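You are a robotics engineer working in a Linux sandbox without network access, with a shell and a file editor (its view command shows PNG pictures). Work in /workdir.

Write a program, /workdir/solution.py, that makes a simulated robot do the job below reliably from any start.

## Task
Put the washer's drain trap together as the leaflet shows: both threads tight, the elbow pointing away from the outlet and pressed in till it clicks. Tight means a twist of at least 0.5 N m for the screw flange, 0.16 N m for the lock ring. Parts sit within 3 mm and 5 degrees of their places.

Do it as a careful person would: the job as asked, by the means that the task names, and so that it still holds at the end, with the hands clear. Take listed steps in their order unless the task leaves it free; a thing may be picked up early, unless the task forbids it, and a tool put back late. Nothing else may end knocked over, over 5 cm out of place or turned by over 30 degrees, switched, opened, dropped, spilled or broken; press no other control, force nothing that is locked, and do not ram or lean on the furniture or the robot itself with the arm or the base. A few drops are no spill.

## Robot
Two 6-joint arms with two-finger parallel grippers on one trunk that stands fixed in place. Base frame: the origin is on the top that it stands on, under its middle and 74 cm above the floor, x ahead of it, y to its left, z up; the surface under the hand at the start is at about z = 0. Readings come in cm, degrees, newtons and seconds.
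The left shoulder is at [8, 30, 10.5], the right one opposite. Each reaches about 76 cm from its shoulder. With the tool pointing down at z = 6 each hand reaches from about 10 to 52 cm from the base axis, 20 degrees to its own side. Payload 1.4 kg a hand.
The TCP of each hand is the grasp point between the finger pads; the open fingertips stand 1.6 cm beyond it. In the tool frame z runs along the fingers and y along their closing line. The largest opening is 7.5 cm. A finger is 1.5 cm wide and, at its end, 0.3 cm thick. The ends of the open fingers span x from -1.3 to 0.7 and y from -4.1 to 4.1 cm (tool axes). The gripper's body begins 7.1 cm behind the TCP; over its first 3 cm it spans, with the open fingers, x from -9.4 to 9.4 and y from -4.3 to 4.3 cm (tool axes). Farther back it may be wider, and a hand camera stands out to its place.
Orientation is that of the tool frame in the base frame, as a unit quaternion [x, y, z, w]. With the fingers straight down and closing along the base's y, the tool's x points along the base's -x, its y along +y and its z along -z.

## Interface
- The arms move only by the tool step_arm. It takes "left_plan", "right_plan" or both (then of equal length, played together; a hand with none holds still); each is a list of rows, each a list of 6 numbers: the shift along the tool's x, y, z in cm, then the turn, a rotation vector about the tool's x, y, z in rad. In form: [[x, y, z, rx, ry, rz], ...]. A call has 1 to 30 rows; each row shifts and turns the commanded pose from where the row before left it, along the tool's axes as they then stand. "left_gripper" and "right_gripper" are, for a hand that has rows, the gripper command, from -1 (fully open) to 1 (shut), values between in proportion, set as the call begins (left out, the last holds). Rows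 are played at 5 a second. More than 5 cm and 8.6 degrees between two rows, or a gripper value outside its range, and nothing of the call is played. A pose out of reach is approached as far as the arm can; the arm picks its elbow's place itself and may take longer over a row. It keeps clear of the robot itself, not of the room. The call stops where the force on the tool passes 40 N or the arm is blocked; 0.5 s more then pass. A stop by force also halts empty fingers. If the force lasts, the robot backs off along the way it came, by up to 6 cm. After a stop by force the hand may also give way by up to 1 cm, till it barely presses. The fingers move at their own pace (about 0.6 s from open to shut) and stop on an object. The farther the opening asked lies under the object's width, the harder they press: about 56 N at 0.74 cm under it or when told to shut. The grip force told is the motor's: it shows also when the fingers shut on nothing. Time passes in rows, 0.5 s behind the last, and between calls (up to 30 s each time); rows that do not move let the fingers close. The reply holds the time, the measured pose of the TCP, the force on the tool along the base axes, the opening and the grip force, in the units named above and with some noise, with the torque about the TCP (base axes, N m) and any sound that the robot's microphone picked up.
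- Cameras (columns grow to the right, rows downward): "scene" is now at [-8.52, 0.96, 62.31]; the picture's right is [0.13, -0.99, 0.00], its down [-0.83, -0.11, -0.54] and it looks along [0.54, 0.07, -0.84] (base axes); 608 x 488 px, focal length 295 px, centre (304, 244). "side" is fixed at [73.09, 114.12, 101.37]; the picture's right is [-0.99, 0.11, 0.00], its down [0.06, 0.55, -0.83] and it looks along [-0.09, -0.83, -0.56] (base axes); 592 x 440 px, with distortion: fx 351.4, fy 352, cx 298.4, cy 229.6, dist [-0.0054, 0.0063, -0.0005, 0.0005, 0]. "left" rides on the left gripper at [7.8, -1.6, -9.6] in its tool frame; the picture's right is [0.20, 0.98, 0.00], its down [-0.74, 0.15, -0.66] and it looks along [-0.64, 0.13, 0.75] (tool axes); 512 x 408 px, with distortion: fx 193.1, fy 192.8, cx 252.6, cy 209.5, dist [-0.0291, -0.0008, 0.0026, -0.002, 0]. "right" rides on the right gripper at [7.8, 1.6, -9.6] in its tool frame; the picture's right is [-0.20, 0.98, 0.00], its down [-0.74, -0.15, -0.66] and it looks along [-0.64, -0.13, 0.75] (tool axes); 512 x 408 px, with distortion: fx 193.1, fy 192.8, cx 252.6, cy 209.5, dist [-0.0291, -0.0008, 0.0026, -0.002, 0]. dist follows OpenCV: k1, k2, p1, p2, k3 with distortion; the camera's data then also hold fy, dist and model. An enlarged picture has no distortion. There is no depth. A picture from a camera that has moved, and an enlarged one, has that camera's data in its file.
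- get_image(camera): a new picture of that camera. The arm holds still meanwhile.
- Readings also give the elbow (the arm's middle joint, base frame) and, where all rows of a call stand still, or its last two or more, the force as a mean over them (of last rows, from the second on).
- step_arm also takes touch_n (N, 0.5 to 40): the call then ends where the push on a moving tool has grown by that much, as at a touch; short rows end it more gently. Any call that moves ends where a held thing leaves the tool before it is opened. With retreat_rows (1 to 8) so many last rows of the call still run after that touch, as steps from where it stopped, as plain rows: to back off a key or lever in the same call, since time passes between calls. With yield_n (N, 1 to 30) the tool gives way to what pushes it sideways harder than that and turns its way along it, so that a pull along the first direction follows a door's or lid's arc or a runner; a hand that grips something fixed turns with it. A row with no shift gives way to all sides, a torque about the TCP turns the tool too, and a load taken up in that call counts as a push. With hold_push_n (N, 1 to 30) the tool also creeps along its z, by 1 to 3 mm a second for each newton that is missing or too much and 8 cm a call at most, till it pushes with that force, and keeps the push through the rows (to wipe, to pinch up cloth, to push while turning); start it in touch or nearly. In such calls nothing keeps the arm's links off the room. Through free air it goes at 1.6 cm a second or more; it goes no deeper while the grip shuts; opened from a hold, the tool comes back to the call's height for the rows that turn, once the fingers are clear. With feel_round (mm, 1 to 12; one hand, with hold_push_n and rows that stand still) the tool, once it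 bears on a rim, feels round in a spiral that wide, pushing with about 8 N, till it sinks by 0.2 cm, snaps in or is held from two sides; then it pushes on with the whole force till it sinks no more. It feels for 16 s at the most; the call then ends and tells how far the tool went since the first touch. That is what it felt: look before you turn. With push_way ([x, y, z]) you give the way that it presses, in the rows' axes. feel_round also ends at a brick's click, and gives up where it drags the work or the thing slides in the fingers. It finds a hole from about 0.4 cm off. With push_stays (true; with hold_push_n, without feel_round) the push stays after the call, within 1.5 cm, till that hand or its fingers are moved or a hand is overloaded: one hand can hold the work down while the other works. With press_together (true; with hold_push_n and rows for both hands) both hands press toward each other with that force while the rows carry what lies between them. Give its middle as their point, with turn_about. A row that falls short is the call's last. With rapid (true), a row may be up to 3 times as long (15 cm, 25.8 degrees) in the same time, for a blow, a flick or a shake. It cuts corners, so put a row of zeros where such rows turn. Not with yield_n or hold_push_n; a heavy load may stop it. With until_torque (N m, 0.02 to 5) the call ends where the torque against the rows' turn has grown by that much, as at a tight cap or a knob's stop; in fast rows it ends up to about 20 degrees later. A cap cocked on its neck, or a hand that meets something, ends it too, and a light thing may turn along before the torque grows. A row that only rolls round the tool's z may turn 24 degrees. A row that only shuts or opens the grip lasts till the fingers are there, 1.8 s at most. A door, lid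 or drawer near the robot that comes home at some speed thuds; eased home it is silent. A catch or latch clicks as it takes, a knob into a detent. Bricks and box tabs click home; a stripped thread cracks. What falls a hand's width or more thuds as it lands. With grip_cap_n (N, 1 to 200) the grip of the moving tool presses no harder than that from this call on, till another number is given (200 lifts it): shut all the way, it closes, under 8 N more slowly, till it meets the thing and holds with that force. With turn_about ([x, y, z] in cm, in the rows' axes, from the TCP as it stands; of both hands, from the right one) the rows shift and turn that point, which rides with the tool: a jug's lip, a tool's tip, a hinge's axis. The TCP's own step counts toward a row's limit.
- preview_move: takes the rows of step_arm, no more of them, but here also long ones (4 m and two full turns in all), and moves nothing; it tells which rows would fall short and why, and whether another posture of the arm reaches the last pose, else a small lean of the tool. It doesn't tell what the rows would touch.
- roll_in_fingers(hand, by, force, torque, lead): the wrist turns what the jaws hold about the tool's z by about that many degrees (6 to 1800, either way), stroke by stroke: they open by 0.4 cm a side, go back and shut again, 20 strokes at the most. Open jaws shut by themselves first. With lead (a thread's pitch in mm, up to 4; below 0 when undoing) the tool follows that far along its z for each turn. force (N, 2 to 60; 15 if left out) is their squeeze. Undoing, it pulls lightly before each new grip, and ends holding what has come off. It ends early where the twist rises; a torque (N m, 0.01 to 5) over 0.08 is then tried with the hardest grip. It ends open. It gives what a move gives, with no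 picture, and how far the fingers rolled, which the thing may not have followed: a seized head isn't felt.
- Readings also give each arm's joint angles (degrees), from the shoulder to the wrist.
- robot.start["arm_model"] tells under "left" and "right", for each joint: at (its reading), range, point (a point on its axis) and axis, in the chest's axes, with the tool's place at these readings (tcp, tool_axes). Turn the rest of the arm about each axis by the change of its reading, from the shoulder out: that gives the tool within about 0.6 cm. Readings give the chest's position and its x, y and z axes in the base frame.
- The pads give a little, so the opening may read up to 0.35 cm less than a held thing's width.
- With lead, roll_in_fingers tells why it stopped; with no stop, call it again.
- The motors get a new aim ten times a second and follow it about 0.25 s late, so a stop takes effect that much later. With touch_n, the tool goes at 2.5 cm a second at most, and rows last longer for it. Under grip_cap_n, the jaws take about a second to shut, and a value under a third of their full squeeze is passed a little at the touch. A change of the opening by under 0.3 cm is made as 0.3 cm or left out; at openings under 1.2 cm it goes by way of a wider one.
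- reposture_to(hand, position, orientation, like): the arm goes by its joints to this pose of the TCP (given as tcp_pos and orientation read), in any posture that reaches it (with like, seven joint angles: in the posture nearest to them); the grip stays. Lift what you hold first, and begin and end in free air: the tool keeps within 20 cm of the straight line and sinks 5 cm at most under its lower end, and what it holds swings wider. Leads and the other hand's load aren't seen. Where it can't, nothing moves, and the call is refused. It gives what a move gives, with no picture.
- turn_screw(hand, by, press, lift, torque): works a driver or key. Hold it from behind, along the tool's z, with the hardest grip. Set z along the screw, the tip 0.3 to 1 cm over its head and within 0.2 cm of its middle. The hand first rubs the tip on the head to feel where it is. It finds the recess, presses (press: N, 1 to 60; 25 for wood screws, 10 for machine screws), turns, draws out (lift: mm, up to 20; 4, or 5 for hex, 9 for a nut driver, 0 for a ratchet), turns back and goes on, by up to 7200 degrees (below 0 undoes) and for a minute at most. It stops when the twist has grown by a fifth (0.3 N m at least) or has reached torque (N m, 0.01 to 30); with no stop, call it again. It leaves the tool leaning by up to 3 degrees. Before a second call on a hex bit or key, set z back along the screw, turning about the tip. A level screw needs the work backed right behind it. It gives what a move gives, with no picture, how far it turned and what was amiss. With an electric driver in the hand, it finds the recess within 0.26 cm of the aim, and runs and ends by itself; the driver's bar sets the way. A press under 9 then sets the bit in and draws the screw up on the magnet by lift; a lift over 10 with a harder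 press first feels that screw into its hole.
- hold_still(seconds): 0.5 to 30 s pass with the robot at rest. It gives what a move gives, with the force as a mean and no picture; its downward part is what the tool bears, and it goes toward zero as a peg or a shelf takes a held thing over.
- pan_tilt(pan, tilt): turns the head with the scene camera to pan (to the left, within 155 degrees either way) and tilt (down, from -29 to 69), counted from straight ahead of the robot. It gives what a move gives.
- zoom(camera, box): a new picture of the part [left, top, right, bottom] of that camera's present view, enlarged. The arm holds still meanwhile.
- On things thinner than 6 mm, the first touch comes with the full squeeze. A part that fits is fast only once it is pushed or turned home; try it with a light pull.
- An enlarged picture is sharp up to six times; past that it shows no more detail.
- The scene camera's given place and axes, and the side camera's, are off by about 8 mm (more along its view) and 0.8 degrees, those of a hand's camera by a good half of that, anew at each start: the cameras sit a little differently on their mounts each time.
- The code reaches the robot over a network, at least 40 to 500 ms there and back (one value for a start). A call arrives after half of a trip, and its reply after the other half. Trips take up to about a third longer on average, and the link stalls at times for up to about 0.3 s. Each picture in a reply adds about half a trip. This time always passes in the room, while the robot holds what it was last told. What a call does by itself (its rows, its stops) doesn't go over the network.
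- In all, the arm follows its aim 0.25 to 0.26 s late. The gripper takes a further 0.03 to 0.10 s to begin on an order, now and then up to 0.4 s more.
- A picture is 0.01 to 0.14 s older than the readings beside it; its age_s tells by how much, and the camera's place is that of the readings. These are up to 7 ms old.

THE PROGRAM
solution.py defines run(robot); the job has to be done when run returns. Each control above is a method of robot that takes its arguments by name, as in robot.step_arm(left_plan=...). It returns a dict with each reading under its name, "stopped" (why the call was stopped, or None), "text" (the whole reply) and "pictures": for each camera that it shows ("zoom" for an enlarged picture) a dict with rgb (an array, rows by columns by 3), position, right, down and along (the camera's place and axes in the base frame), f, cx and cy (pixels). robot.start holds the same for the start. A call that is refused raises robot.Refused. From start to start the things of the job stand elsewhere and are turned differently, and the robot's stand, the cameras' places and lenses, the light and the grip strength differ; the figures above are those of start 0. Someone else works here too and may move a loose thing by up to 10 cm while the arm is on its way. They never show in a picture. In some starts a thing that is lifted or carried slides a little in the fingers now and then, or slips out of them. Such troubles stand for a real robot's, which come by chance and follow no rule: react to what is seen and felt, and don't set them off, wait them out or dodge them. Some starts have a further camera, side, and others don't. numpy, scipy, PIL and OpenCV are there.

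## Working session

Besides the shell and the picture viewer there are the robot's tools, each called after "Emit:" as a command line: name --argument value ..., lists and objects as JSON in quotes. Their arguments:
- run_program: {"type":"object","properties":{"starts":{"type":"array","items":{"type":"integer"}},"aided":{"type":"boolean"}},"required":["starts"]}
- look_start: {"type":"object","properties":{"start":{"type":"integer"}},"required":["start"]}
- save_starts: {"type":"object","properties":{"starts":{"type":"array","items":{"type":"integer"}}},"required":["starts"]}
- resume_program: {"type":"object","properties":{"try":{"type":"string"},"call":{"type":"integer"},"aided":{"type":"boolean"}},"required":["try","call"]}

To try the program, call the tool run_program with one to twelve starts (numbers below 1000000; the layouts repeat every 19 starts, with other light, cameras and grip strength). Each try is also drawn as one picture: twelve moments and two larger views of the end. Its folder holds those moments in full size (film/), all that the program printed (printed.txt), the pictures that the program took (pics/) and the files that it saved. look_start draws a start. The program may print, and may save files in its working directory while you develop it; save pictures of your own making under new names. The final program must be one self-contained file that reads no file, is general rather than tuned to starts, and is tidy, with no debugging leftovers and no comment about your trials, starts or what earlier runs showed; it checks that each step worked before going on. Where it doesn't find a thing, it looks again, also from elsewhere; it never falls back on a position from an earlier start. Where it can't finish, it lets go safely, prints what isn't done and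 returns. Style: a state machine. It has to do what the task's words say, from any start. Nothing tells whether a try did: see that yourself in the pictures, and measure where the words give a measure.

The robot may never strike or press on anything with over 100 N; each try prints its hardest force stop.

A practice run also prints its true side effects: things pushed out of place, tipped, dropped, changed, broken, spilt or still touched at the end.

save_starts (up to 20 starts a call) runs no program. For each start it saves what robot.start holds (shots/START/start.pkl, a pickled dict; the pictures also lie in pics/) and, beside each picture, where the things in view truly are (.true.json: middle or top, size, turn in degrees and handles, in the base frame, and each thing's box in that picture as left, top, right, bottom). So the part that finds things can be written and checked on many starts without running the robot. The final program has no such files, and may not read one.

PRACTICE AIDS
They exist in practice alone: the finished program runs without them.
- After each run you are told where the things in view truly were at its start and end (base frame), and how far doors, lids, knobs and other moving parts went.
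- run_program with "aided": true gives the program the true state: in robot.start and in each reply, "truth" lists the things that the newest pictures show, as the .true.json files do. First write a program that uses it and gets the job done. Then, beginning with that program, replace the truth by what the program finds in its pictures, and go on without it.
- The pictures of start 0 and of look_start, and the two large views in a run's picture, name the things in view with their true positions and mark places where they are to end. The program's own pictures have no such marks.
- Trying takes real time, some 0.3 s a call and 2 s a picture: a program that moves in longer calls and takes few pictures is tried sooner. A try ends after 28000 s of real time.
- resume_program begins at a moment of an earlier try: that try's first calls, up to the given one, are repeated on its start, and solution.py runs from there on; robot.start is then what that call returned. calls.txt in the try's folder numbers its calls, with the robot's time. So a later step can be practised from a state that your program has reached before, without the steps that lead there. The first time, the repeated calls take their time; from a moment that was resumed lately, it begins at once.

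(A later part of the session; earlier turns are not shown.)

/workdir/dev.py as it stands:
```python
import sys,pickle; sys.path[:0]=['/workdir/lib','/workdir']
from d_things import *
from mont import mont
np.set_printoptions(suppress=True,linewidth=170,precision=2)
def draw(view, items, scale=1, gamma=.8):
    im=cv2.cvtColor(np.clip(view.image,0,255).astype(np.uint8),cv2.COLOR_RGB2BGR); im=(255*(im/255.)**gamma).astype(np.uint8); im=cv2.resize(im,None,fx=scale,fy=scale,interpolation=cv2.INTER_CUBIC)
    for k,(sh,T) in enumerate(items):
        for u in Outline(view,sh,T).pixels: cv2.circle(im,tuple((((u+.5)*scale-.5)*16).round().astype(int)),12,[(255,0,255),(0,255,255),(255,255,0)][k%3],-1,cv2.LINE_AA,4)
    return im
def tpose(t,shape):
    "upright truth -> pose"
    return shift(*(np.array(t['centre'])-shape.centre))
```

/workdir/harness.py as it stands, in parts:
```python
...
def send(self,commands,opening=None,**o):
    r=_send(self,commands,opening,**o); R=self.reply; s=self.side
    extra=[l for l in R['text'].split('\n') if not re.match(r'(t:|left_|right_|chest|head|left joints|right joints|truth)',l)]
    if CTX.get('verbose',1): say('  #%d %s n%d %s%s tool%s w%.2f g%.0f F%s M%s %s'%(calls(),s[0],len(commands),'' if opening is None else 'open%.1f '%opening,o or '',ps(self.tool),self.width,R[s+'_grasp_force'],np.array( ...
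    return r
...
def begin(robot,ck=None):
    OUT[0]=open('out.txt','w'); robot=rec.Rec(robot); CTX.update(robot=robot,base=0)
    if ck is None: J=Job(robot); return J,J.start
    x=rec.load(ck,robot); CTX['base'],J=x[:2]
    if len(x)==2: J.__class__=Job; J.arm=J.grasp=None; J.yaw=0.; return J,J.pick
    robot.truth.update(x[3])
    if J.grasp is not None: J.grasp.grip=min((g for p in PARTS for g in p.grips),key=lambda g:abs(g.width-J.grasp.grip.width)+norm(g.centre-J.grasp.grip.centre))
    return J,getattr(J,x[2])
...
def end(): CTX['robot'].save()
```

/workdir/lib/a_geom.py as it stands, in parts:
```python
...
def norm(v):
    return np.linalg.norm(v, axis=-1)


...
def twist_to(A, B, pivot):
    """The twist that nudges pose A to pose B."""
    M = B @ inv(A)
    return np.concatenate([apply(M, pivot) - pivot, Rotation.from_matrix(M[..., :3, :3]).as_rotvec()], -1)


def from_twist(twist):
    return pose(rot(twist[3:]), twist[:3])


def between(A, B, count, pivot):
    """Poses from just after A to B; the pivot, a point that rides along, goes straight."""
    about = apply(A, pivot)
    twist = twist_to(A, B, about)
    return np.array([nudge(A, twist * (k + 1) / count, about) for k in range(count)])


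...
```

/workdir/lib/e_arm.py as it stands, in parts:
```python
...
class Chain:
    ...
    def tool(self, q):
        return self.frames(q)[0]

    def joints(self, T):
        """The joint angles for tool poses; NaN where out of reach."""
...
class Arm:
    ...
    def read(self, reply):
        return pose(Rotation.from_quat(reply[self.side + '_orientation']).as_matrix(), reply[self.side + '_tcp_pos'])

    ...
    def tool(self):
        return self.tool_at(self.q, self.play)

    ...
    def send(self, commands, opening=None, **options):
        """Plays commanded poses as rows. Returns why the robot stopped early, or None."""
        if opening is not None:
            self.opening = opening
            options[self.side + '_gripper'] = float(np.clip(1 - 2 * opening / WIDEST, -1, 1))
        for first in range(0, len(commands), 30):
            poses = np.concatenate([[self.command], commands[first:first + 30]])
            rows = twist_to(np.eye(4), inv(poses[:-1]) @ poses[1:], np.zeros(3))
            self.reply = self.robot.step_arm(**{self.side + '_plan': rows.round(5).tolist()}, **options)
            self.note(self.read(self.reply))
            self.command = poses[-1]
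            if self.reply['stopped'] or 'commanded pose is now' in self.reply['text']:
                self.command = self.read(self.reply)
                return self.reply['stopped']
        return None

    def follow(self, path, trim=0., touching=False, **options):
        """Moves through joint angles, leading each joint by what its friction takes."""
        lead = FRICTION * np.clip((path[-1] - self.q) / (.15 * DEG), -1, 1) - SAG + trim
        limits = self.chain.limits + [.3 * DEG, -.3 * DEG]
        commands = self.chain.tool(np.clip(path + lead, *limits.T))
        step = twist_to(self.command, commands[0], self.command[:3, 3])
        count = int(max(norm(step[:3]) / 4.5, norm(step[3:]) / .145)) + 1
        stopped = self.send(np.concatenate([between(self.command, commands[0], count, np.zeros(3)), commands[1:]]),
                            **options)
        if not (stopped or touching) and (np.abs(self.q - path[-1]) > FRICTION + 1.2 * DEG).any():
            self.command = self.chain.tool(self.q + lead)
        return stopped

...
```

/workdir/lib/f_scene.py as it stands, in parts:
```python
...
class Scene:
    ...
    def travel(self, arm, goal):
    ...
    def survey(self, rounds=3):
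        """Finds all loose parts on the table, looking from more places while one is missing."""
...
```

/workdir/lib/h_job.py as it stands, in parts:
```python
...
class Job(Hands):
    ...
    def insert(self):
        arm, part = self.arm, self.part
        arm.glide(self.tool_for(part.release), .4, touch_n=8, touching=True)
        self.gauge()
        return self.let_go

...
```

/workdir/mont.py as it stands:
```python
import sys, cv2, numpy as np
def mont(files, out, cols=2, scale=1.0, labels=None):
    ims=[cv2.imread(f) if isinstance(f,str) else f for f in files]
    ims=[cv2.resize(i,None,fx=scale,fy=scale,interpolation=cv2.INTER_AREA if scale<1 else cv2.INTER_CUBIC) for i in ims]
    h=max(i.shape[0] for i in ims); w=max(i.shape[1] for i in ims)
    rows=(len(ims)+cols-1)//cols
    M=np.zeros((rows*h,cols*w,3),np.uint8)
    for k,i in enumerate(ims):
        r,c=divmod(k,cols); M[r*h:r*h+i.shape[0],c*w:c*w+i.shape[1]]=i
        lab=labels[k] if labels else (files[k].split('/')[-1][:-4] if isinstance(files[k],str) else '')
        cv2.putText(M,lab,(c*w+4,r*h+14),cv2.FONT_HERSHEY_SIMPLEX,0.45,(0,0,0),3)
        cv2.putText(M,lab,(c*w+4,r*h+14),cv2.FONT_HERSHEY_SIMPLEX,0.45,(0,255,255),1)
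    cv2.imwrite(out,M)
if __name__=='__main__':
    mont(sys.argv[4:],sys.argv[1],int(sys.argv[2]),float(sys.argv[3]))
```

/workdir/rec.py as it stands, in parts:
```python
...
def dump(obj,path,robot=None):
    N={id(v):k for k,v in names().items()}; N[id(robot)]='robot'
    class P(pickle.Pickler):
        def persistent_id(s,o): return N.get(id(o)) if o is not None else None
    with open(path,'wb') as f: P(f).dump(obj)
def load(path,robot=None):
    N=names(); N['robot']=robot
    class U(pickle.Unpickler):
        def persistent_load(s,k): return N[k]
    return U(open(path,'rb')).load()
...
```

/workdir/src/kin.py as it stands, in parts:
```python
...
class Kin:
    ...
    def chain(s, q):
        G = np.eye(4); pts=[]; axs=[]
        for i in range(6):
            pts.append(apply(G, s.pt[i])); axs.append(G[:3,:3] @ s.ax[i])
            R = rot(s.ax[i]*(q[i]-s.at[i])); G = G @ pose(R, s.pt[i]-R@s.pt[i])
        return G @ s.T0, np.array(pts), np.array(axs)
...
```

```bash
cd /workdir && cut -c1-260 runs/011_start0/out.txt; ls runs/011_start0/dbg; tail -2 runs/011_start0/calls.txt
```

```text
== #57 cup pick cpu1
  #58 r n10  tool(7.44 -18.15 16.06 t153.9@31 y35) w7.48 g0 F[-5.  -2.  -3.7] M[ 0.02  0.1  -0.02] 
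  #59 fit cup v1 s0.62 sh1.00 (8.50 -17.43 0.79 t0.3@-4 y0) c[  8.51 -17.43   3.59] from(8.23 -17.65 1.00 t0.9@9 y-0) TRUE [  8.4 -17.6   3.7] t0 y0.0
  #60 r n7 open7.4  tool(7.96 -17.78 9.74 t153.1@31 y31) w7.48 g0 F[1.9 0.2 2.4] M[ 0.05  0.09 -0.05] 
  #61 fit cup v1 s0.59 sh1.00 (8.37 -17.38 0.82 t0.5@-4 y-0) c[  8.39 -17.39   3.62] from(8.50 -17.43 0.79 t0.3@-4 y-0) TRUE [  8.4 -17.6   3.7] t0 y0.0
  #62 r n3  tool(7.94 -17.79 8.61 t152.8@30 y30) w7.48 g0 F[-0.1  0.2  2.4] M[-0.05  0.05  0.05] 
  #63 r n1  tool(7.95 -17.77 8.62 t152.7@30 y30) w7.48 g0 F[-3.2 -2.7 -1.4] M[-0.06 -0.08  0.03] 
  #64 r n1  tool(8.02 -17.73 8.68 t152.5@30 y30) w7.48 g0 F[-3.7 -2.  -1.1] M[-0.05 -0.08  0.  ] 
  #65 r n1  tool(7.74 -17.84 8.42 t153.5@30 y30) w7.48 g0 F[-4.  -2.  -2.2] M[-0.01 -0.06  0.  ] 
  #66 r n1  tool(7.77 -17.70 8.43 t153.3@30 y31) w7.48 g0 F[-3.7 -1.8 -0.4] M[-0.1   0.03  0.04] 
  #67 r n1  tool(8.04 -17.63 8.51 t152.7@30 y31) w7.48 g0 F[-2.8 -1.   0.5] M[-0.03  0.08 -0.08] 
  #68 r n1  tool(8.03 -17.64 8.39 t152.9@30 y31) w7.48 g0 F[0.  1.3 2.4] M[ 0.02 -0.08 -0.05] 
  #69 r n5 {'touch_n': 10} tool(7.98 -17.65 7.20 t152.5@30 y31) w7.48 g0 F[-0.3  1.   2.5] M[-0.08  0.04 -0.08] 
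  #70 r n1  tool(8.04 -17.73 7.20 t152.5@30 y30) w7.48 g0 F[-0.9 -0.5  0.1] M[ 0.   -0.02 -0.04] 
  #71 r n1  tool(8.02 -17.65 7.13 t152.5@30 y30) w7.48 g0 F[ 0.2 -0.9  1.8] M[ 0.02 -0.09  0.01] 
  #72 r n1  tool(7.79 -17.77 6.73 t153.6@30 y31) w7.48 g0 F[-2.2 -1.8 -0.5] M[-0.01 -0.03  0.  ] 
  #73 r n1  tool(7.85 -17.67 6.67 t153.3@30 y31) w7.48 g0 F[0.1 0.2 2. ] M[-0.12  0.05  0.03] 
  #74 r n4 open0.0 {'grip_cap_n': 15} tool(7.96 -17.63 6.72 t153.0@30 y31) w5.66 g14 F[0.8 0.5 3.5] M[-0.06  0.13  0.  ] 
  #75 r n6  tool(7.82 -17.71 9.74 t153.8@30 y31) w5.66 g15 F[ 0.1 -0.5 -3.1] M[ 0.02 -0.06 -0.02] 
  #76 fit cup v1 s0.51 sh0.93 (8.12 -17.56 3.89 t1.3@46 y-0) c[  8.17 -17.52   6.69] from(8.16 -17.50 3.84 t1.2@16 y-0) TRUE [  7.9 -17.7   6.6] t1 y0.0
== #76 cup carry cpu1
  #77 r n4  tool(8.92 -13.46 14.89 t146.3@35 y36) w5.66 g14 F[-2.4 -1.3 -3.2] M[-0.06 -0.1  -0.02] 
  #78 r n7  tool(2.66 -2.01 20.10 t147.5@51 y55) w5.66 g15 F[-6.8 -6.2 -5.7] M[ 0.09 -0.09  0.06] 
  #79 r n2  tool(-0.59 -0.17 18.61 t151.6@53 y55) w5.66 g15 F[-5.2 -5.3 -5. ] M[ 0.07 -0.01 -0.03] 
  #80 fit cup v1 s0.50 sh0.93 (-0.32 0.31 12.65 t0.8@-99 y21) c[-0.32  0.27 15.45] from(-0.27 0.33 12.69 t1.0@-102 y21) TRUE [-0.6  0.1 15.4] t1 y21.0
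  #81 l n9  tool(-2.84 12.12 12.60 t145.4@-49 y-121) w7.50 g0 F[0.3 1.4 2.1] M[ 0.1   0.03 -0.03] 
== #81 cup align cpu2
  #82 fit station v1 s0.75 sh0.54 (-0.07 -0.04 -0.08 t0.0@144 y-0) c from(0.00 0.00 0.00 t0.0@0 y0) 
  #83 fit station v1 s0.69 sh0.50 (0.19 0.12 0.02 t0.4@-144 y0) c from(0.00 0.00 0.00 t0.0@0 y0) 
  #83 fit cup v2 s0.47 sh0.92 (-0.44 0.06 12.64 t0.4@-101 y21) c[-0.44  0.04 15.44] from(-0.32 0.31 12.65 t0.8@-99 y21) TRUE [-0.5  0.  15.4] t0 y21.0
  #84 r n3  tool(-0.23 -0.23 17.06 t152.5@51 y52) w5.66 g15 F[3.9 4.9 3.2] M[-0.05  0.05  0.07] 
  #85 r n1  tool(-0.17 -0.26 17.02 t152.6@51 y51) w5.66 g15 F[1.9 2.1 1.2] M[-0.04  0.06  0.08] 
  #86 r n1  tool(-0.18 -0.25 17.02 t152.5@51 y52) w5.66 g14 F[-0.4  0.4 -0.5] M[-0.01 -0.01 -0.05] 
  #87 r n1  tool(-0.20 -0.21 17.05 t152.5@51 y52) w5.66 g14 F[-2.1 -1.3 -3.9] M[ 0.02 -0.03 -0.06] 
  #88 r n1  tool(-0.09 -0.22 17.14 t152.3@51 y51) w5.66 g15 F[2.1 3.6 0.6] M[-0.04 -0.03 -0.07] 
  #89 r n1  tool(-0.20 -0.29 17.08 t152.6@51 y52) w5.66 g15 F[2.6 3.4 1.6] M[-0.04 -0.11  0.05] 
  #90 r n1  tool(-0.28 -0.42 16.86 t153.0@51 y51) w5.66 g15 F[4.4 5.2 1.3] M[-0.06  0.02  0.08] 
  #91 fit station v1 s0.73 sh0.47 (-0.36 0.32 -0.31 t0.7@-74 y-0) c from(0.00 0.00 0.00 t0.0@0 y0) 
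  #92 fit station v1 s0.67 sh0.47 (0.10 -0.07 0.09 t0.2@179 y0) c from(0.00 0.00 0.00 t0.0@0 y0) 
  #92 fit cup v2 s0.46 sh0.92 (-0.06 -0.01 10.99 t0.4@80 y21) c[-0.05  0.01 13.79] from(-0.14 -0.19 10.96 t0.7@69 y21) TRUE [-0.1  0.  13.7] t0 y21.0
  #93 r n2  tool(-0.16 -0.33 15.77 t153.4@51 y52) w5.66 g14 F[5.3 6.4 3. ] M[-0.06  0.04  0.05] 
  #94 r n1  tool(-0.09 -0.26 15.74 t153.2@51 y52) w5.66 g14 F[3.4 4.7 2. ] M[-0.05  0.07  0.06] 
  #95 r n1  tool(-0.20 -0.36 15.74 t153.2@51 y52) w5.66 g14 F[4.7 6.  3. ] M[-0.06  0.08  0.04] 
  #96 r n1  tool(-0.20 -0.34 16.02 t152.9@51 y52) w5.66 g14 F[ 2.   2.7 -0.6] M[ 0.04  0.   -0.03] 
  #97 r n1  tool(-0.30 -0.43 16.24 t152.7@51 y52) w5.66 g14 F[ 0.2  1.1 -2.3] M[ 0.08  0.   -0.02] 
  #98 r n1  tool(-0.29 -0.42 16.38 t152.6@51 y52) w5.66 g15 F[-2.7 -3.  -3.6] M[ 0.09 -0.01 -0.05] 
  #99 r n1  tool(-0.25 -0.46 16.41 t152.6@51 y52) w5.66 g15 F[-0.1 -0.2 -1.2] M[ 0.01  0.09 -0.05] 
  #100 fit station v1 s0.72 sh0.48 (-0.35 0.34 -0.31 t0.7@-73 y-0) c from(0.00 0.00 0.00 t0.0@0 y0) 
  #101 fit station v1 s0.68 sh0.46 (-0.10 -0.05 -0.01 t0.2@-18 y-1) c from(0.00 0.00 0.00 t0.0@0 y0) 
  #101 fit cup v2 s0.44 sh0.92 (-0.02 -0.14 10.49 t0.5@99 y20) c[-0.03 -0.12 13.29] from(-0.09 -0.11 10.45 t0.3@63 y20) TRUE [ 0.  -0.1 13.2] t0 y22.0
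  #102 r n1  tool(-0.24 -0.36 15.93 t152.7@51 y52) w5.66 g14 F[2.8 4.5 3.4] M[-0.09 -0.01  0.01] 
  #103 r n1  tool(-0.19 -0.36 15.97 t152.6@51 y52) w5.66 g14 F[ 1.4  1.5 -1.5] M[ 0.03 -0.1   0.02] 
  #104 r n1  tool(-0.36 -0.44 16.37 t152.7@52 y53) w5.66 g15 F[-1.1 -1.5 -3.8] M[ 0.01 -0.06  0.03] 
  #105 r n1  tool(-0.38 -0.45 15.92 t153.0@52 y53) w5.66 g14 F[4.  5.7 2.6] M[-0.06  0.05 -0.04] 
  #106 r n1  tool(-0.08 -0.11 16.58 t151.6@52 y53) w5.66 g14 F[-1.4 -0.8 -3. ] M[ 0.04  0.   -0.03] 
  #107 r n1  tool(-0.30 -0.38 16.09 t152.6@52 y53) w5.66 g15 F[3.9 5.  2.2] M[ 0.04 -0.04 -0.09] 
  #108 r n1  tool(-0.36 -0.42 16.09 t152.8@52 y54) w5.66 g15 F[ 0.2  1.9 -2.1] M[ 0.01  0.   -0.03] 
  #109 fit station v1 s0.72 sh0.48 (-0.33 0.36 -0.31 t0.7@-75 y-0) c from(0.00 0.00 0.00 t0.0@0 y0) 
  #110 fit station v1 s0.66 sh0.48 (0.22 0.17 0.14 t0.5@-126 y-0) c from(0.00 0.00 0.00 t0.0@0 y0) 
  #110 fit cup v2 s0.48 sh0.92 (-0.29 -0.16 10.15 t0.7@17 y20) c[-0.25 -0.15 12.95] from(-0.16 -0.10 10.21 t0.6@29 y20) TRUE [-0.3 -0.2 12.9] t1 y21.0
  #111 r n1  tool(-0.18 -0.38 16.40 t152.3@51 y53) w5.66 g14 F[-4.  -3.9 -4.5] M[0.07 0.08 0.  ] 
  #112 r n1  tool(-0.15 -0.24 16.62 t151.9@51 y53) w5.66 g15 F[-1.3 -2.5 -1.6] M[0.   0.05 0.01] 
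  #113 r n1  tool(-0.38 -0.41 16.14 t152.8@52 y53) w5.66 g14 F[1.8 2.2 1.9] M[-0.05  0.06  0.  ] 
  #114 r n1  tool(-0.11 -0.27 16.51 t152.0@51 y52) w5.66 g14 F[-2.6 -3.3 -3.8] M[-0.03  0.09  0.04] 
== #114 cup insert cpu4
  #115 r n18 {'touch_n': 8} tool(-0.12 -0.40 15.24 t153.0@51 y52) w5.66 g14 F[ 2.   1.8 -0.3] M[-0.06  0.01  0.04] stopped in row 3 (right hand): the force on the tool changed by as much as was asked; the commanded pose now lies on the row's line, as far along
  #116 fit station v1 s0.72 sh0.48 (-0.32 0.36 -0.30 t0.7@-76 y-0) c from(0.00 0.00 0.00 t0.0@0 y0) 
  #117 fit station v1 s0.67 sh0.47 (-0.15 -0.01 -0.01 t0.4@-22 y-0) c from(0.00 0.00 0.00 t0.0@0 y0) 
  #117 fit cup v2 s0.47 sh0.92 (0.20 -0.05 9.32 t0.5@125 y20) c[ 0.19 -0.03 12.12] from(-0.05 -0.20 9.21 t0.9@59 y20) TRUE [ 0.2 -0.1 12. ] t1 y21.0
== #117 cup let_go cpu5
  #118 r n1 open6.5  tool(0.03 -0.17 15.18 t152.2@51 y52) w6.47 g0 F[4.7 5.7 2.5] M[-0.06 -0.01  0.  ] 
  #119 r n6  tool(-0.05 -0.21 20.99 t148.4@51 y52) w6.47 g0 F[-5.7 -5.8 -5.5] M[ 0.04 -0.08 -0.01] 
== #119 cup check cpu5
  #120 fit station v1 s0.72 sh0.55 (-0.31 0.35 -0.31 t0.7@-76 y-0) c from(0.00 0.00 0.00 t0.0@0 y0) 
  #121 fit station v1 s0.70 sh0.56 (-0.13 0.20 -0.04 t0.4@-51 y-0) c from(0.00 0.00 0.00 t0.0@0 y0) 
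  #121 fit cup v2 s0.66 sh0.91 (-0.06 0.08 3.63 t0.6@-160 y20) c[-0.09  0.07  6.43] from(0.00 0.00 3.30 t0.0@0 y20) TRUE [-0.1  0.1  6.3] t0 y20.0
== #121 gasket pick cpu5
  #122 r n21  tool(-12.72 -43.14 29.70 t134.3@-21 y-25) w6.47 g0 F[1.  1.2 2.8] M[-0.06 -0.08  0.05] 
  #123 l n18  tool(9.10 21.22 13.06 t171.2@-92 y-95) w7.50 g0 F[-6.3  0.7 -3.9] M[-0.05 -0.04  0.06] 
  #124 fit gasket v1 s0.68 sh0.92 (3.21 21.02 2.00 t0.5@-38 y0) c[ 3.21 21.02  2.3 ] from(3.58 21.08 2.05 t1.2@-55 y0) TRUE [ 3.5 21.   2.4] t0 y-90.0
  #125 l n7 open2.4  tool(8.64 21.35 6.47 t171.2@-101 y-110) w2.41 g0 F[ 6.5 -0.7  1.3] M[0.   0.05 0.07] 
  #126 fit gasket v1 s0.66 sh0.92 (3.36 21.12 2.03 t0.3@-93 y0) c[ 3.36 21.12  2.33] from(3.21 21.02 2.00 t0.5@-38 y0) TRUE [ 3.5 21.   2.4] t0 y-90.0
  #127 l n2  tool(8.76 21.38 5.32 t171.2@-97 y-104) w2.41 g0 F[ 5.4 -0.7  1.4] M[ 0.03  0.04 -0.08] 
  #128 l n1  tool(8.87 21.38 5.15 t171.1@-95 y-99) w2.41 g0 F[ 5.1 -1.4 -0.2] M[ 0.06  0.04 -0.06] 
  #129 l n1  tool(8.88 21.39 5.14 t171.0@-95 y-98) w2.41 g0 F[ 6.6 -0.2  0.5] M[ 0.06  0.1  -0.06] 
  #130 l n1  tool(8.88 21.37 5.13 t170.9@-94 y-97) w2.41 g0 F[ 7.  -1.6  0.5] M[ 0.06  0.05 -0.02] 
  #131 l n1  tool(8.87 21.38 5.13 t170.9@-94 y-97) w2.41 g0 F[ 6.6 -0.7  1.1] M[ 0.06  0.06 -0.04] 
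  #132 l n1  tool(8.62 21.33 5.11 t170.5@-92 y-94) w2.41 g0 F[ 7.2 -1.3  0.7] M[ 0.08  0.06 -0.03] 
  #133 l n1  tool(8.57 21.34 5.24 t170.4@-93 y-96) w2.41 g0 F[-0.7 -0.1 -2.4] M[ 0.04 -0.07 -0.09] 
  #134 l n4 {'touch_n': 10} tool(8.93 21.36 4.34 t170.4@-89 y-89) w2.41 g0 F[ 0.5 -0.9  3. ] M[-0.03  0.07  0.01] 
  #135 l n1  tool(8.86 21.35 4.01 t170.4@-89 y-89) w2.41 g0 F[4.5 0.4 0.7] M[-0.03  0.05 -0.03] 
  #136 l n1  tool(8.87 21.34 3.96 t170.4@-88 y-87) w2.41 g0 F[ 3.6 -0.1  1.6] M[-0.05  0.05  0.03] 
  #137 l n1  tool(8.95 21.26 3.97 t170.4@-88 y-85) w2.41 g0 F[4.4 0.1 1.2] M[0.01 0.   0.04] 
  #138 l n1  tool(8.91 21.31 3.95 t170.3@-88 y-86) w2.41 g0 F[ 2.  -0.2  0.6] M[ 0.   -0.07  0.  ] 
  #139 l n1  tool(8.80 21.34 3.88 t170.3@-89 y-89) w2.41 g0 F[ 3.8 -0.8  0.9] M[-0.06 -0.01  0.  ] 
  #140 l n1  tool(8.35 21.37 3.56 t170.3@-94 y-99) w2.41 g0 F[ 4.6 -1.2  1.1] M[-0.03  0.04  0.02] 
Traceback (most recent call last):
  File "/workdir/harness.py", line 51, in drive
    state=state()
  File "/workdir/lib/h_job.py", line 37, in pick
    self.seize(self.grasp, part)
    ~~~~~~~~~~^^^^^^^^^^^^^^^^^^
  File "/workdir/lib/g_hands.py", line 128, in seize
    raise Trouble('the fingers did not get round the %s' % part.name)
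e_arm.Trouble: the fingers did not get round the gasket

0059_001_cup_0.jpg
0061_002_cup_0.jpg
0076_003_cup_0.jpg
0080_004_cup_0.jpg
0083_005_cup_0.jpg
0083_005_cup_1.jpg
0092_006_cup_0.jpg
0092_006_cup_1.jpg
0101_007_cup_0.jpg
0101_007_cup_1.jpg
0110_008_cup_0.jpg
0110_008_cup_1.jpg
0117_009_cup_0.jpg
0117_009_cup_1.jpg
0121_010_cup_0.jpg
0121_010_cup_1.jpg
0124_011_gasket_0.jpg
0126_012_gasket_0.jpg
139 174.6 s step_arm
140 175.4 s step_arm
```

```bash
cd /workdir && cat > tmp/j1.py <<'E'
import sys; sys.path.insert(0,'/workdir')
from dev import *; from h_job import *
import rec
_,S=rec.load('runs/010_start0/survey.pkl')
L=pickle.load(open('runs/011_start0/log.pkl','rb'))
cmd={a.side:a.command for a in S.arms}; A={a.side:a for a in S.arms}; q={a.side:a.q for a in S.arms}
for i,(n,k,r) in enumerate(L):
    if n!='step_arm': continue
    s='left' if 'left_plan' in k else 'right'; a=A[s]
    c0=a.chain.joints(cmd[s])
    for row in k[s+'_plan']: cmd[s]=cmd[s]@from_twist(np.array(row))
    c=a.chain.joints(cmd[s]); qq=a.chain.joints(a.read(r))
    print(i+57,s[0],len(k[s+'_plan']),'t%.1f'%r['t'],'dc',(c-c0)/DEG,'dq',(qq-q[s])/DEG,'e',(qq-c)/DEG); q[s]=qq
    if r['stopped']: print(r['text']); break
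E
python tmp/j1.py | cut -c1-220
```

```text
58 r 10 t97.1 dc [  4.02  53.37 -42.5  -21.35   3.95 -40.77] dq [  3.97  51.94 -40.31 -20.85   4.15 -38.71] e [-0.51 -0.97  1.34  1.17 -0.8   1.23]
60 r 7 t99.5 dc [  0.42  -0.41  16.58 -15.41   0.49  -0.61] dq [  0.49  -0.06  14.67 -15.53   0.5   -1.23] e [-0.44 -0.63 -0.56  1.05 -0.8   0.61]
62 r 3 t101.0 dc [-0.04  0.29  2.7  -2.86 -0.52  1.56] dq [ 0.09 -0.05  2.69 -2.97  0.27  0.26] e [-0.31 -0.96 -0.58  0.94 -0.01 -0.69]
63 r 1 t101.7 dc [ 0.03  0.   -1.28  1.68 -0.7   0.25] dq [ 0.03 -0.02  0.03 -0.05 -0.21  0.08] e [-0.32 -0.99  0.73 -0.79  0.49 -0.87]
64 r 1 t102.5 dc [-0.04  0.18 -0.2   0.43  0.05  0.19] dq [-0.02  0.09 -0.11  0.33 -0.13  0.26] e [-0.3  -1.08  0.82 -0.88  0.31 -0.79]
65 r 1 t103.3 dc [0.06 0.18 0.43 0.56 0.03 0.51] dq [0.09 0.22 0.06 0.77 0.19 0.68] e [-0.27 -1.04  0.45 -0.67  0.46 -0.62]
66 r 1 t104.0 dc [-0.21  0.13 -0.28 -2.44 -0.09  0.73] dq [-0.17  0.05 -0.06 -0.77 -0.08  0.66] e [-0.24 -1.12  0.68  1.    0.46 -0.68]
67 r 1 t104.8 dc [-0.57  0.11  0.22 -0.33  0.01 -1.41] dq [-0.12  0.07 -0.12 -0.51  0.06 -0.15] e [ 0.21 -1.17  0.34  0.82  0.51  0.58]
68 r 1 t105.6 dc [ 0.3   0.09  0.8   2.28 -0.04 -0.31] dq [ 0.05  0.15  0.03  0.55 -0.11 -0.37] e [-0.03 -1.11 -0.43 -0.91  0.45  0.51]
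69 r 5 t107.3 dc [ 0.24 -0.13  3.   -5.43  0.17 -0.72] dq [-0.03  0.01  2.88 -3.8  -0.03 -0.91] e [-0.3  -0.97 -0.55  0.72  0.25  0.32]
70 r 1 t108.1 dc [-0.1   0.04 -0.23  1.47  0.01 -0.66] dq [ 0.19  0.    0.01  0.15  0.15 -0.45] e [-0.01 -1.01 -0.31 -0.6   0.38  0.53]
71 r 1 t108.9 dc [ 0.35  0.18 -0.06  0.65 -0.07  1.13] dq [ 0.1   0.09  0.02  0.14 -0.02  0.01] e [-0.26 -1.1  -0.23 -1.1   0.43 -0.58]
72 r 1 t109.6 dc [-0.23  0.18 -0.07  0.3  -0.01  0.07] dq [-0.02  0.49 -0.09  0.77  0.04  0.23] e [-0.05 -0.79 -0.25 -0.63  0.49 -0.42]
73 r 1 t110.4 dc [-0.06  0.05  0.39 -2.41 -0.04  0.52] dq [-0.19 -0.07  0.22 -1.03 -0.18  0.18] e [-0.19 -0.91 -0.43  0.76  0.34 -0.76]
74 r 4 t113.0 dc [0. 0. 0. 0. 0. 0.] dq [-0.    0.04 -0.03 -0.27 -0.01  0.23] e [-0.19 -0.87 -0.45  0.49  0.32 -0.52]
75 r 6 t114.7 dc [-0.23 -2.93 -8.03  9.71  0.29 -0.6 ] dq [-0.01 -0.71 -6.29  8.24  0.11  0.02] e [ 0.02  1.36  1.28 -0.98  0.14  0.1 ]
77 r 4 t116.7 dc [ 4.27  0.91 -8.11  0.84 -1.97  1.57] dq [ 4.08  0.02 -9.25  1.81 -1.34  0.83] e [-0.17  0.47  0.15 -0.01  0.77 -0.64]
78 r 7 t118.7 dc [ 15.29  12.54 -29.65  20.11   1.69   3.03] dq [ 15.48  10.83 -28.47  18.85   0.45   3.16] e [ 0.02 -1.24  1.33 -1.27 -0.46 -0.52]
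79 r 2 t119.7 dc [ 4.91  1.28 -0.03  2.51  2.26 -1.49] dq [ 4.9   1.61 -0.41  2.84  1.67 -0.33] e [ 0.   -0.91  0.95 -0.94 -1.05  0.65]
81 l 9 t122.5 dc [-24.58  22.72  28.58 -33.44  24.83 -36.5 ] dq [-23.86  22.49  26.18 -31.78  23.72 -36.42] e [-0.01  0.87 -1.41  2.35 -1.03  2.2 ]
84 r 3 t124.4 dc [-0.78 -1.96  4.82 -4.99  0.44  1.94] dq [-0.41  0.17  3.15 -2.96  0.79  0.61] e [ 0.38  1.22 -0.72  1.09 -0.7  -0.68]
85 r 1 t125.2 dc [ 0.09  0.   -0.39  0.35 -0.21  0.1 ] dq [ 0.05 -0.05  0.06 -0.06  0.29  0.5 ] e [ 0.33  1.17 -0.27  0.68 -0.19 -0.28]
86 r 1 t126.0 dc [-0.06 -0.07 -0.32  0.42 -1.12 -1.51] dq [ 0.   -0.02  0.03 -0.03 -0.09 -0.39] e [0.4  1.23 0.08 0.23 0.84 0.84]
87 r 1 t126.7 dc [-0.01 -0.06 -0.17  0.18 -0.12 -0.75] dq [-0.05  0.02 -0.06  0.05 -0.17 -0.64] e [0.36 1.31 0.19 0.1  0.79 0.95]
88 r 1 t127.5 dc [ 0.01 -0.06  0.21  0.29 -0.17 -0.96] dq [-0.04  0.08 -0.18  0.13 -0.31 -1.23] e [ 0.31  1.45 -0.2  -0.06  0.65  0.68]
89 r 1 t128.3 dc [ 0.07 -0.06  0.74  0.84 -0.12  1.53] dq [ 0.01 -0.02  0.06  0.59 -0.24  0.26] e [ 0.25  1.49 -0.87 -0.31  0.54 -0.59]
90 r 1 t129.1 dc [-0.03 -0.07  0.05 -1.72  0.93  0.53] dq [ 0.01 -0.21  0.63 -0.65  0.21  0.44] e [ 0.28  1.35 -0.29  0.76 -0.18 -0.69]
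93 r 2 t130.7 dc [-0.06 -0.54  3.09 -2.62  0.    0.76] dq [-0.08  0.15  2.36 -1.99 -0.09  0.78] e [ 0.26  2.04 -1.01  1.39 -0.27 -0.67]
94 r 1 t131.4 dc [ 0.14 -0.    0.   -0.   -0.    0.34] dq [ 0.06 -0.08  0.08 -0.29  0.09  0.36] e [ 0.18  1.97 -0.93  1.1  -0.18 -0.65]
95 r 1 t132.4 dc [ 0.12 -0.18  0.09  0.3  -0.03 -0.38] dq [-0.01 -0.48  0.78 -0.33 -0.07  0.16] e [ 0.06  1.66 -0.23  0.46 -0.22 -0.1 ]
96 r 1 t133.3 dc [-0.03 -0.16 -1.79  1.9   0.03 -0.91] dq [-0.02 -0.19 -0.3   0.69  0.09 -0.3 ] e [ 0.08  1.63  1.26 -0.75 -0.17  0.51]
97 r 1 t134.1 dc [-0.06 -0.1  -0.07  0.15 -0.02 -0.54] dq [-0.02 -0.45  0.28 -0.08 -0.07 -0.26] e [ 0.12  1.29  1.61 -0.98 -0.21  0.78]
98 r 1 t134.8 dc [-0.07  1.31 -0.14  0.09  0.03 -0.5 ] dq [ 0.01  0.16 -0.45  0.39  0.03 -0.79] e [ 0.19  0.13  1.3  -0.69 -0.22  0.49]
99 r 1 t135.6 dc [ 0.02 -0.41  0.4  -1.99 -0.   -0.76] dq [ 0.03  0.04 -0.14 -0.3   0.09 -0.51] e [ 0.2   0.58  0.77  1.   -0.13  0.74]
102 r 1 t137.2 dc [-0.21 -0.7   2.12 -0.89 -1.31  1.72] dq [-0.09 -0.12  1.2  -1.19 -0.44  0.24] e [ 0.33  1.15 -0.15  0.7   0.74 -0.74]
103 r 1 t138.0 dc [ 0.1   0.   -1.64  2.21  0.03  0.37] dq [ 0.07 -0.03 -0.01  0.22 -0.03  0.65] e [ 0.3   1.12  1.47 -1.29  0.68 -0.46]
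104 r 1 t138.8 dc [ 0.09 -0.05 -0.14  0.47  0.09  1.19] dq [-0.04 -0.05 -0.93  1.33 -0.08  1.03] e [ 0.18  1.12  0.69 -0.44  0.51 -0.62]
105 r 1 t139.5 dc [-0.14  0.06  1.77 -2.69  0.29 -1.19] dq [-0.05 -0.02  1.03 -1.23  0.07 -0.11] e [ 0.27  1.05 -0.05  1.02  0.28  0.47]
106 r 1 t140.3 dc [ 0.03  0.03 -1.81  0.81 -0.11 -0.24] dq [-0.03  0.05 -1.11 -0.35 -0.03 -0.25] e [ 0.22  1.07  0.65 -0.14  0.36  0.46]
107 r 1 t141.1 dc [ 0.05 -0.11  1.79  1.44 -0.   -0.45] dq [-0.01  0.    0.87  0.82 -0.05 -0.1 ] e [ 0.16  1.18 -0.27 -0.76  0.31  0.81]
108 r 1 t141.8 dc [ 0.02 -0.01 -1.74 -0.12  0.16 -0.23] dq [ 0.01 -0.06 -0.14  0.25 -0.01 -0.52] e [ 0.14  1.13  1.33 -0.39  0.13  0.52]
111 r 1 t143.3 dc [ 0.26  1.62 -0.54 -0.53  1.01 -0.87] dq [ 0.15  0.13 -0.63 -0.03  0.37 -0.77] e [ 0.03 -0.36  1.24  0.11 -0.51  0.62]
112 r 1 t144.2 dc [ 0.42 -0.16  0.   -0.6   0.27  0.53] dq [ 0.16 -0.03 -0.44 -0.01  0.12 -0.06] e [-0.23 -0.23  0.79  0.7  -0.66  0.02]
113 r 1 t145.0 dc [-0.39  0.16  1.68 -0.09  0.09  0.43] dq [-0.2   0.06  0.88 -0.19  0.13  0.02] e [-0.04 -0.34 -0.    0.61 -0.62 -0.39]
114 r 1 t145.8 dc [-0.47 -0.22 -1.84 -0.68 -0.02  0.09] dq [-0.09 -0.02 -0.67 -0.38  0.21 -0.01] e [ 0.35 -0.13  1.16  0.91 -0.38 -0.49]
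115 r 18 t147.2 dc [  0.33  -3.36  21.72 -17.63  -1.01   0.12] dq [ 0.18  0.01  2.75 -1.72 -0.12  0.3 ] e [  0.2    3.24 -17.81  16.83   0.5   -0.31]
t: 147.2
left_tcp_pos: [33.87, 18.53, 13.12]
left_orientation: [-0.204, 0.925, -0.281, 0.156]
left_wrist_force: [0.3, 0.7, 0.3]
left_torque: [-0.02, 0.01, -0.01]
left_gripper_width: 7.5
left_grasp_force: 0.1
left_joint angles: [4.3, -12.3, 0.0, 122.2, 41.3, 64.9, 35.7]
left_elbow: [2.4, 30.31, 36.27]
right_tcp_pos: [36.22, 6.44, 15.13]
right_orientation: [-0.403, 0.885, 0.108, 0.204]
right_wrist_force: [2.0, 1.8, -0.3]
right_torque: [-0.06, 0.01, 0.04]
right_gripper_width: 5.66
right_grasp_force: 14.4
right_joint angles: [49.9, 31.7, 0.0, 59.3, 62.3, 88.9, 1.1]
right_elbow: [16.2, -17.92, 33.0]
right joints allow a turn about the tool's z of: [120.0, -120.0]
chest position: [0.01, 0.0, 10.51]
chest axes: [[1.0, 0.0, 0.0], [0.0, 1.0, 0.0], [0.0, 0.0, 1.0]]
head pan, tilt: [7.3, 57.2]
stopped in row 3 (right hand): the force on the tool changed by as much as was asked; the commanded pose now lies on the row's line, as far along as the tool got
```

```bash
cd /workdir && cat > solution.py <<'E'
import sys; sys.path.insert(0,'/workdir')
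from harness import *
def run(robot):
    J,s=begin(robot,'/workdir/runs/010_start0/survey.pkl'); CTX['verbose']=0
    a=J.arms[1]; q0=np.array([50,28,42,78,-1,2])*DEG
    J.travel(a,q0); D={}
    def go(key,offs,**k):
        a.send(a.chain.tool(q0+np.array(offs,float).reshape(-1,6)*DEG),**k)
        D.setdefault(key,[]).append(np.r_[(a.q-q0)/DEG,np.array(offs,float).reshape(-1,6)[-1],a.reply['t']])
    d=np.array([1,1,1,-1,1,1.]); z=np.zeros(6)
    go('x',[z])
    for i in range(8): go('still',[z])
    go('x',[-1.5*d,-3*d])
    for v in np.arange(-3,3,.15): go('ramp',[v*d])
    for n in (2,5,15):
        for i in range(8):
            go('x',[-1.5*d,-3*d]); go('rep%d'%n,np.linspace(-3,0,n+1)[1:,None]*d)
        for i in range(3): go('after%d'%n,[z])
    for i in range(8):
        go('x',[-1.5*d,-3*d]); go('ease',-3*(1-np.linspace(0,1,13)[1:,None])**2*d)
    F=FRICTION/DEG
    for name,amp,hold in (('dith1',np.linspace(2.5,.6,20),1),('dith2',np.linspace(2,.7,12),2),('dith3',np.linspace(1.5,1.,20),1)):
        for i in range(8):
            go('x',[np.random.uniform(-1,1,6)*1.5])
            seq=np.repeat(amp*(-1)**np.arange(len(amp)),hold)[:,None]*F*d
            go(name,np.r_[seq,[z]])
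    pickle.dump(D,open('D.pkl','wb'))
    end()
E
```

```text
(no output)
```

Emit:
resume_program --try "010_start0" --call 57

```text
start 0: the program crashed; ended at 137 s after 52 calls; force stops 0; side effects: none; picture: runs/012_start0/film.png
truly, at the start (base frame, cm): water seal cup middle [44.9, -10.6, 3.7], turned 0.0 degrees; flange gasket middle [40.0, 28.0, 2.4], turned -90.0 degrees; odour pipe middle [40.5, -20.3, 5.6], turned -37.0 degrees; lint basket middle [25.0, 19.5, 3.6], turned -90.0 degrees; rubber bush middle [13.9, 19.7, 1.1], turned -38.0 degrees; screw flange middle [28.5, -15.8, 3.3], turned -90.0 degrees; lock ring middle [21.9, 32.3, 2.6], turned -96.0 degrees; hose elbow middle [16.3, 5.0, 1.7], turned 36.0 degrees; yellow t-shirt middle [35.0, -48.1, 0.2], its own corners (two of the hem, then the upper outer ends) [[51.7, -25.0, 0.2], [18.4, -25.0, 0.2], [9.8, -59.6, 0.3], [60.2, -59.6, 0.3]], the middle of its top edge [35.0, -68.4, 0.2], 100% lying open; trap pot middle [36.5, 7.6, 5.5], turned -90.0 degrees; trap board middle [34.5, 7.0, 1.5], turned -90.0 degrees; trap leaflet middle [62.7, 10.8, 13.3], turned -94.0 degrees
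truly, at the end (base frame, cm): water seal cup middle [44.9, -10.6, 3.7], turned 0.0 degrees; flange gasket middle [40.0, 28.0, 2.4], turned -90.0 degrees; odour pipe middle [40.5, -20.3, 5.6], turned -37.0 degrees; lint basket middle [25.0, 19.5, 3.6], turned -90.0 degrees; rubber bush middle [13.9, 19.7, 1.1], turned -38.0 degrees; screw flange middle [28.5, -15.8, 3.3], turned -90.0 degrees; lock ring middle [21.9, 32.3, 2.6], turned -96.0 degrees; hose elbow middle [16.3, 5.0, 1.7], turned 36.0 degrees; trap pot middle [36.5, 7.6, 5.5], turned -90.0 degrees; trap board middle [34.5, 7.0, 1.5], turned -90.0 degrees; trap leaflet middle [62.7, 10.8, 13.3], turned -94.0 degrees
Traceback (most recent call last):
  File "solution.py", line 17, in run
    go('x',[-1.5*d,-3*d]); go('rep%d'%n,np.linspace(-3,0,n+1)[1:,None]*d)
    ~~^^^^^^^^^^^^^^^^^^^
  File "solution.py", line 8, in go
    a.send(a.chain.tool(q0+np.array(offs,float).reshape(-1,6)*DEG),**k)
    ~~~~~~^^^^^^^^^^^^^^^^^^^^^^^^^^^^^^^^^^^^^^^^^^^^^^^^^^^^^^^^^^^^^
  File "/workdir/harness.py", line 20, in send
    r=_send(self,commands,opening,**o); R=self.reply; s=self.side
  File "/workdir/lib/e_arm.py", line 154, in send
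    self.reply = self.robot.step_arm(**{self.side + '_plan': rows.round(5).tolist()}, **options)
                 ~~~~~~~~~~~~~~~~~~~^^^^^^^^^^^^^^^^^^^^^^^^^^^^^^^^^^^^^^^^^^^^^^^^^^^^^^^^^^^^
  File "/workdir/rec.py", line 10, in g
    r=f(**k); s.log.append((n,k,r)); s.see(r); return r
Refused: row 1 steps farther than a row can; nothing moved
```

```bash
cd /workdir && python - <<'E'
s=open('lib/e_arm.py').read()
s=s.replace("""        for first in range(0, len(commands), 30):
""","""        pieces = []
        for a, b in zip([self.command, *commands], commands):
            step = twist_to(a, b, a[:3, 3])
            pieces.append(between(a, b, int(max(norm(step[:3]) / 4.5, norm(step[3:]) / .145)) + 1, np.zeros(3)))
        commands = np.concatenate(pieces)
        for first in range(0, len(commands), 30):
""")
s=s.replace("""        commands = self.chain.tool(np.clip(path + lead, *limits.T))
        step = twist_to(self.command, commands[0], self.command[:3, 3])
        count = int(max(norm(step[:3]) / 4.5, norm(step[3:]) / .145)) + 1
        stopped = self.send(np.concatenate([between(self.command, commands[0], count, np.zeros(3)), commands[1:]]),
                            **options)
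""","""        stopped = self.send(self.chain.tool(np.clip(path + lead, *limits.T)), **options)
""")
open('lib/e_arm.py','w').write(s)
E
```

```text
(no output)
```

Emit:
resume_program --try "010_start0" --call 57

```text
start 0: the program ran to its end; ended at 390 s after 172 calls; force stops 0; side effects: none; picture: runs/013_start0/film.png
truly, at the start (base frame, cm): water seal cup middle [44.9, -10.6, 3.7], turned 0.0 degrees; flange gasket middle [40.0, 28.0, 2.4], turned -90.0 degrees; odour pipe middle [40.5, -20.3, 5.6], turned -37.0 degrees; lint basket middle [25.0, 19.5, 3.6], turned -90.0 degrees; rubber bush middle [13.9, 19.7, 1.1], turned -38.0 degrees; screw flange middle [28.5, -15.8, 3.3], turned -90.0 degrees; lock ring middle [21.9, 32.3, 2.6], turned -96.0 degrees; hose elbow middle [16.3, 5.0, 1.7], turned 36.0 degrees; yellow t-shirt middle [35.0, -48.1, 0.2], its own corners (two of the hem, then the upper outer ends) [[51.7, -25.0, 0.2], [18.4, -25.0, 0.2], [9.8, -59.6, 0.3], [60.2, -59.6, 0.3]], the middle of its top edge [35.0, -68.4, 0.2], 100% lying open; trap pot middle [36.5, 7.6, 5.5], turned -90.0 degrees; trap board middle [34.5, 7.0, 1.5], turned -90.0 degrees; trap leaflet middle [62.7, 10.8, 13.3], turned -94.0 degrees
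truly, at the end (base frame, cm): water seal cup middle [44.9, -10.6, 3.7], turned 0.0 degrees; flange gasket middle [40.0, 28.0, 2.4], turned -90.0 degrees; odour pipe middle [40.5, -20.3, 5.6], turned -37.0 degrees; lint basket middle [25.0, 19.5, 3.6], turned -90.0 degrees; rubber bush middle [13.9, 19.7, 1.1], turned -38.0 degrees; screw flange middle [28.5, -15.8, 3.3], turned -90.0 degrees; lock ring middle [21.9, 32.3, 2.6], turned -96.0 degrees; hose elbow middle [16.3, 5.0, 1.7], turned 36.0 degrees; trap pot middle [36.5, 7.6, 5.5], turned -90.0 degrees; trap board middle [34.5, 7.0, 1.5], turned -90.0 degrees; trap leaflet middle [62.7, 10.8, 13.3], turned -94.0 degrees
```

```bash
cd /workdir && python - <<'E'
import pickle,numpy as np
np.set_printoptions(suppress=True,linewidth=200,precision=2)
D=pickle.load(open('runs/013_start0/D.pkl','rb'))
for k,v in D.items():
    v=np.array(v)
    if k=='x': continue
    print(k)
    if k in('still','ramp') or k.startswith('after'):
        for r in v: print('  %.2f'%r[6],r[:6])
    else: print('  mean',v[:,:6].mean(0),'sd',v[:,:6].std(0))
E
```

```text
still
  0.00 [ 0.22 -1.28  1.29 -0.99 -0.03  0.15]
  0.00 [ 0.21 -1.26  1.26 -0.98 -0.03  0.14]
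  0.00 [ 0.21 -1.26  1.26 -0.98 -0.03  0.14]
  0.00 [ 0.22 -1.23  1.23 -0.97 -0.03  0.15]
  0.00 [ 0.22 -1.23  1.23 -0.97 -0.03  0.15]
  0.00 [ 0.21 -1.2   1.16 -0.93 -0.03  0.14]
  0.00 [ 0.21 -1.2   1.16 -0.93 -0.03  0.14]
  0.00 [ 0.21 -1.2   1.16 -0.93 -0.03  0.14]
ramp
  -3.00 [-2.88 -2.28 -0.76  1.53 -2.21 -2.38]
  -2.85 [-2.84 -2.27 -0.81  1.56 -2.19 -2.35]
  -2.70 [-2.74 -2.22 -0.95  1.65 -2.14 -2.27]
  -2.55 [-2.74 -2.29 -0.87  1.53 -2.38 -2.35]
  -2.40 [-2.65 -2.18 -1.27  1.7  -2.33 -2.43]
  -2.25 [-2.58 -2.19 -1.24  1.69 -2.29 -2.37]
  -2.10 [-2.49 -2.32 -1.05  1.53 -2.2  -2.3 ]
  -1.95 [-2.2  -2.15 -1.28  1.67 -2.15 -2.29]
  -1.80 [-2.1  -2.3  -1.03  1.54 -2.23 -2.28]
  -1.65 [-1.92 -2.29 -1.06  1.54 -2.13 -2.13]
  -1.50 [-1.66 -2.18 -1.25  1.67 -1.91 -2.05]
  -1.35 [-1.67 -2.34 -0.77  1.35 -1.89 -1.95]
  -1.20 [-1.52 -2.06 -1.19  1.63 -1.71 -1.71]
  -1.05 [-1.39 -2.03 -1.22  1.71 -1.81 -1.66]
  -0.90 [-1.37 -2.05 -1.18  1.68 -1.8  -1.64]
  -0.75 [-1.14 -1.84 -0.95  1.43 -1.52 -1.5 ]
  -0.60 [-1.03 -1.8  -0.92  1.23 -1.38 -1.32]
  -0.45 [-0.85 -1.73 -0.35  0.84 -1.31 -1.28]
  -0.30 [-0.71 -1.63 -0.28  0.73 -0.77 -0.87]
  -0.15 [-0.55 -1.5  -0.11  0.6  -0.62 -0.71]
  -0.00 [-0.45 -0.98  0.28  0.31 -0.59 -0.58]
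  0.15 [-0.27 -0.98  0.56  0.08 -0.64 -0.39]
  0.30 [-0.16 -1.01  0.61  0.01 -0.39 -0.19]
  0.45 [ 0.09 -0.68  0.63  0.02 -0.33 -0.07]
  0.60 [ 0.38 -0.3   0.18  0.3  -0.02  0.18]
  0.75 [ 0.37 -0.47  0.48 -0.09 -0.04  0.13]
  0.90 [ 0.52 -0.47  0.6  -0.17  0.14  0.22]
  1.05 [ 0.51 -0.49  0.91 -0.62  0.11  0.33]
  1.20 [ 0.71 -0.45  1.34 -0.89  0.34  0.36]
  1.35 [ 0.91 -0.23  1.33 -0.92  0.51  0.56]
  1.50 [ 1.08  0.74  1.53 -1.09  0.77  0.75]
  1.65 [ 1.31  0.64  1.68 -1.23  0.91  0.83]
  1.80 [ 1.28  0.65  1.83 -1.47  0.92  1.28]
  1.95 [ 1.61  0.84  1.7  -1.3   1.24  1.57]
  2.10 [ 1.67  0.87  1.89 -1.52  1.28  1.62]
  2.25 [ 1.65  0.79  2.57 -2.    1.25  1.76]
  2.40 [ 1.97  1.36  2.26 -1.9   1.58  1.89]
  2.55 [ 2.03  1.33  2.58 -2.3   1.69  2.02]
  2.70 [ 2.34  1.33  2.81 -2.41  1.77  2.21]
  2.85 [ 2.45  1.42  2.81 -2.46  1.95  2.38]
rep2
  mean [-0.21 -1.44  0.14  0.64 -0.9  -0.84] sd [0.05 0.27 0.49 0.2  0.09 0.09]
after2
  0.00 [-0.21 -1.39  0.26  0.35 -0.5  -0.68]
  0.00 [-0.21 -1.39  0.26  0.35 -0.5  -0.68]
  0.00 [-0.21 -1.4   0.3   0.32 -0.5  -0.68]
rep5
  mean [-0.47 -1.34  0.02  0.65 -0.9  -0.74] sd [0.09 0.35 0.55 0.27 0.09 0.05]
after5
  0.00 [-0.57 -1.26 -0.29  0.57 -0.75 -0.59]
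  0.00 [-0.55 -1.28 -0.21  0.51 -0.74 -0.57]
  0.00 [-0.55 -1.29 -0.17  0.48 -0.74 -0.57]
rep15
  mean [-0.53 -1.3  -0.    0.63 -0.8  -0.66] sd [0.08 0.16 0.37 0.22 0.12 0.09]
after15
  0.00 [-0.55 -1.31  0.12  0.71 -0.84 -0.6 ]
  0.00 [-0.55 -1.31  0.12  0.71 -0.84 -0.6 ]
  0.00 [-0.55 -1.32  0.16  0.68 -0.84 -0.6 ]
ease
  mean [-0.53 -0.99 -0.82  1.17 -0.74 -0.56] sd [0.08 0.37 0.4  0.29 0.17 0.19]
dith1
  mean [-0.13 -0.11 -0.37  0.75 -0.02  0.18] sd [0.07 0.09 0.4  0.2  0.14 0.11]
dith2
  mean [-0.04 -0.16 -0.1   0.8  -0.05  0.16] sd [0.11 0.1  0.56 0.4  0.1  0.14]
dith3
  mean [ 0.09  0.02 -0.2   0.94  0.28  0.33] sd [0.09 0.05 0.3  0.2  0.18 0.16]
```

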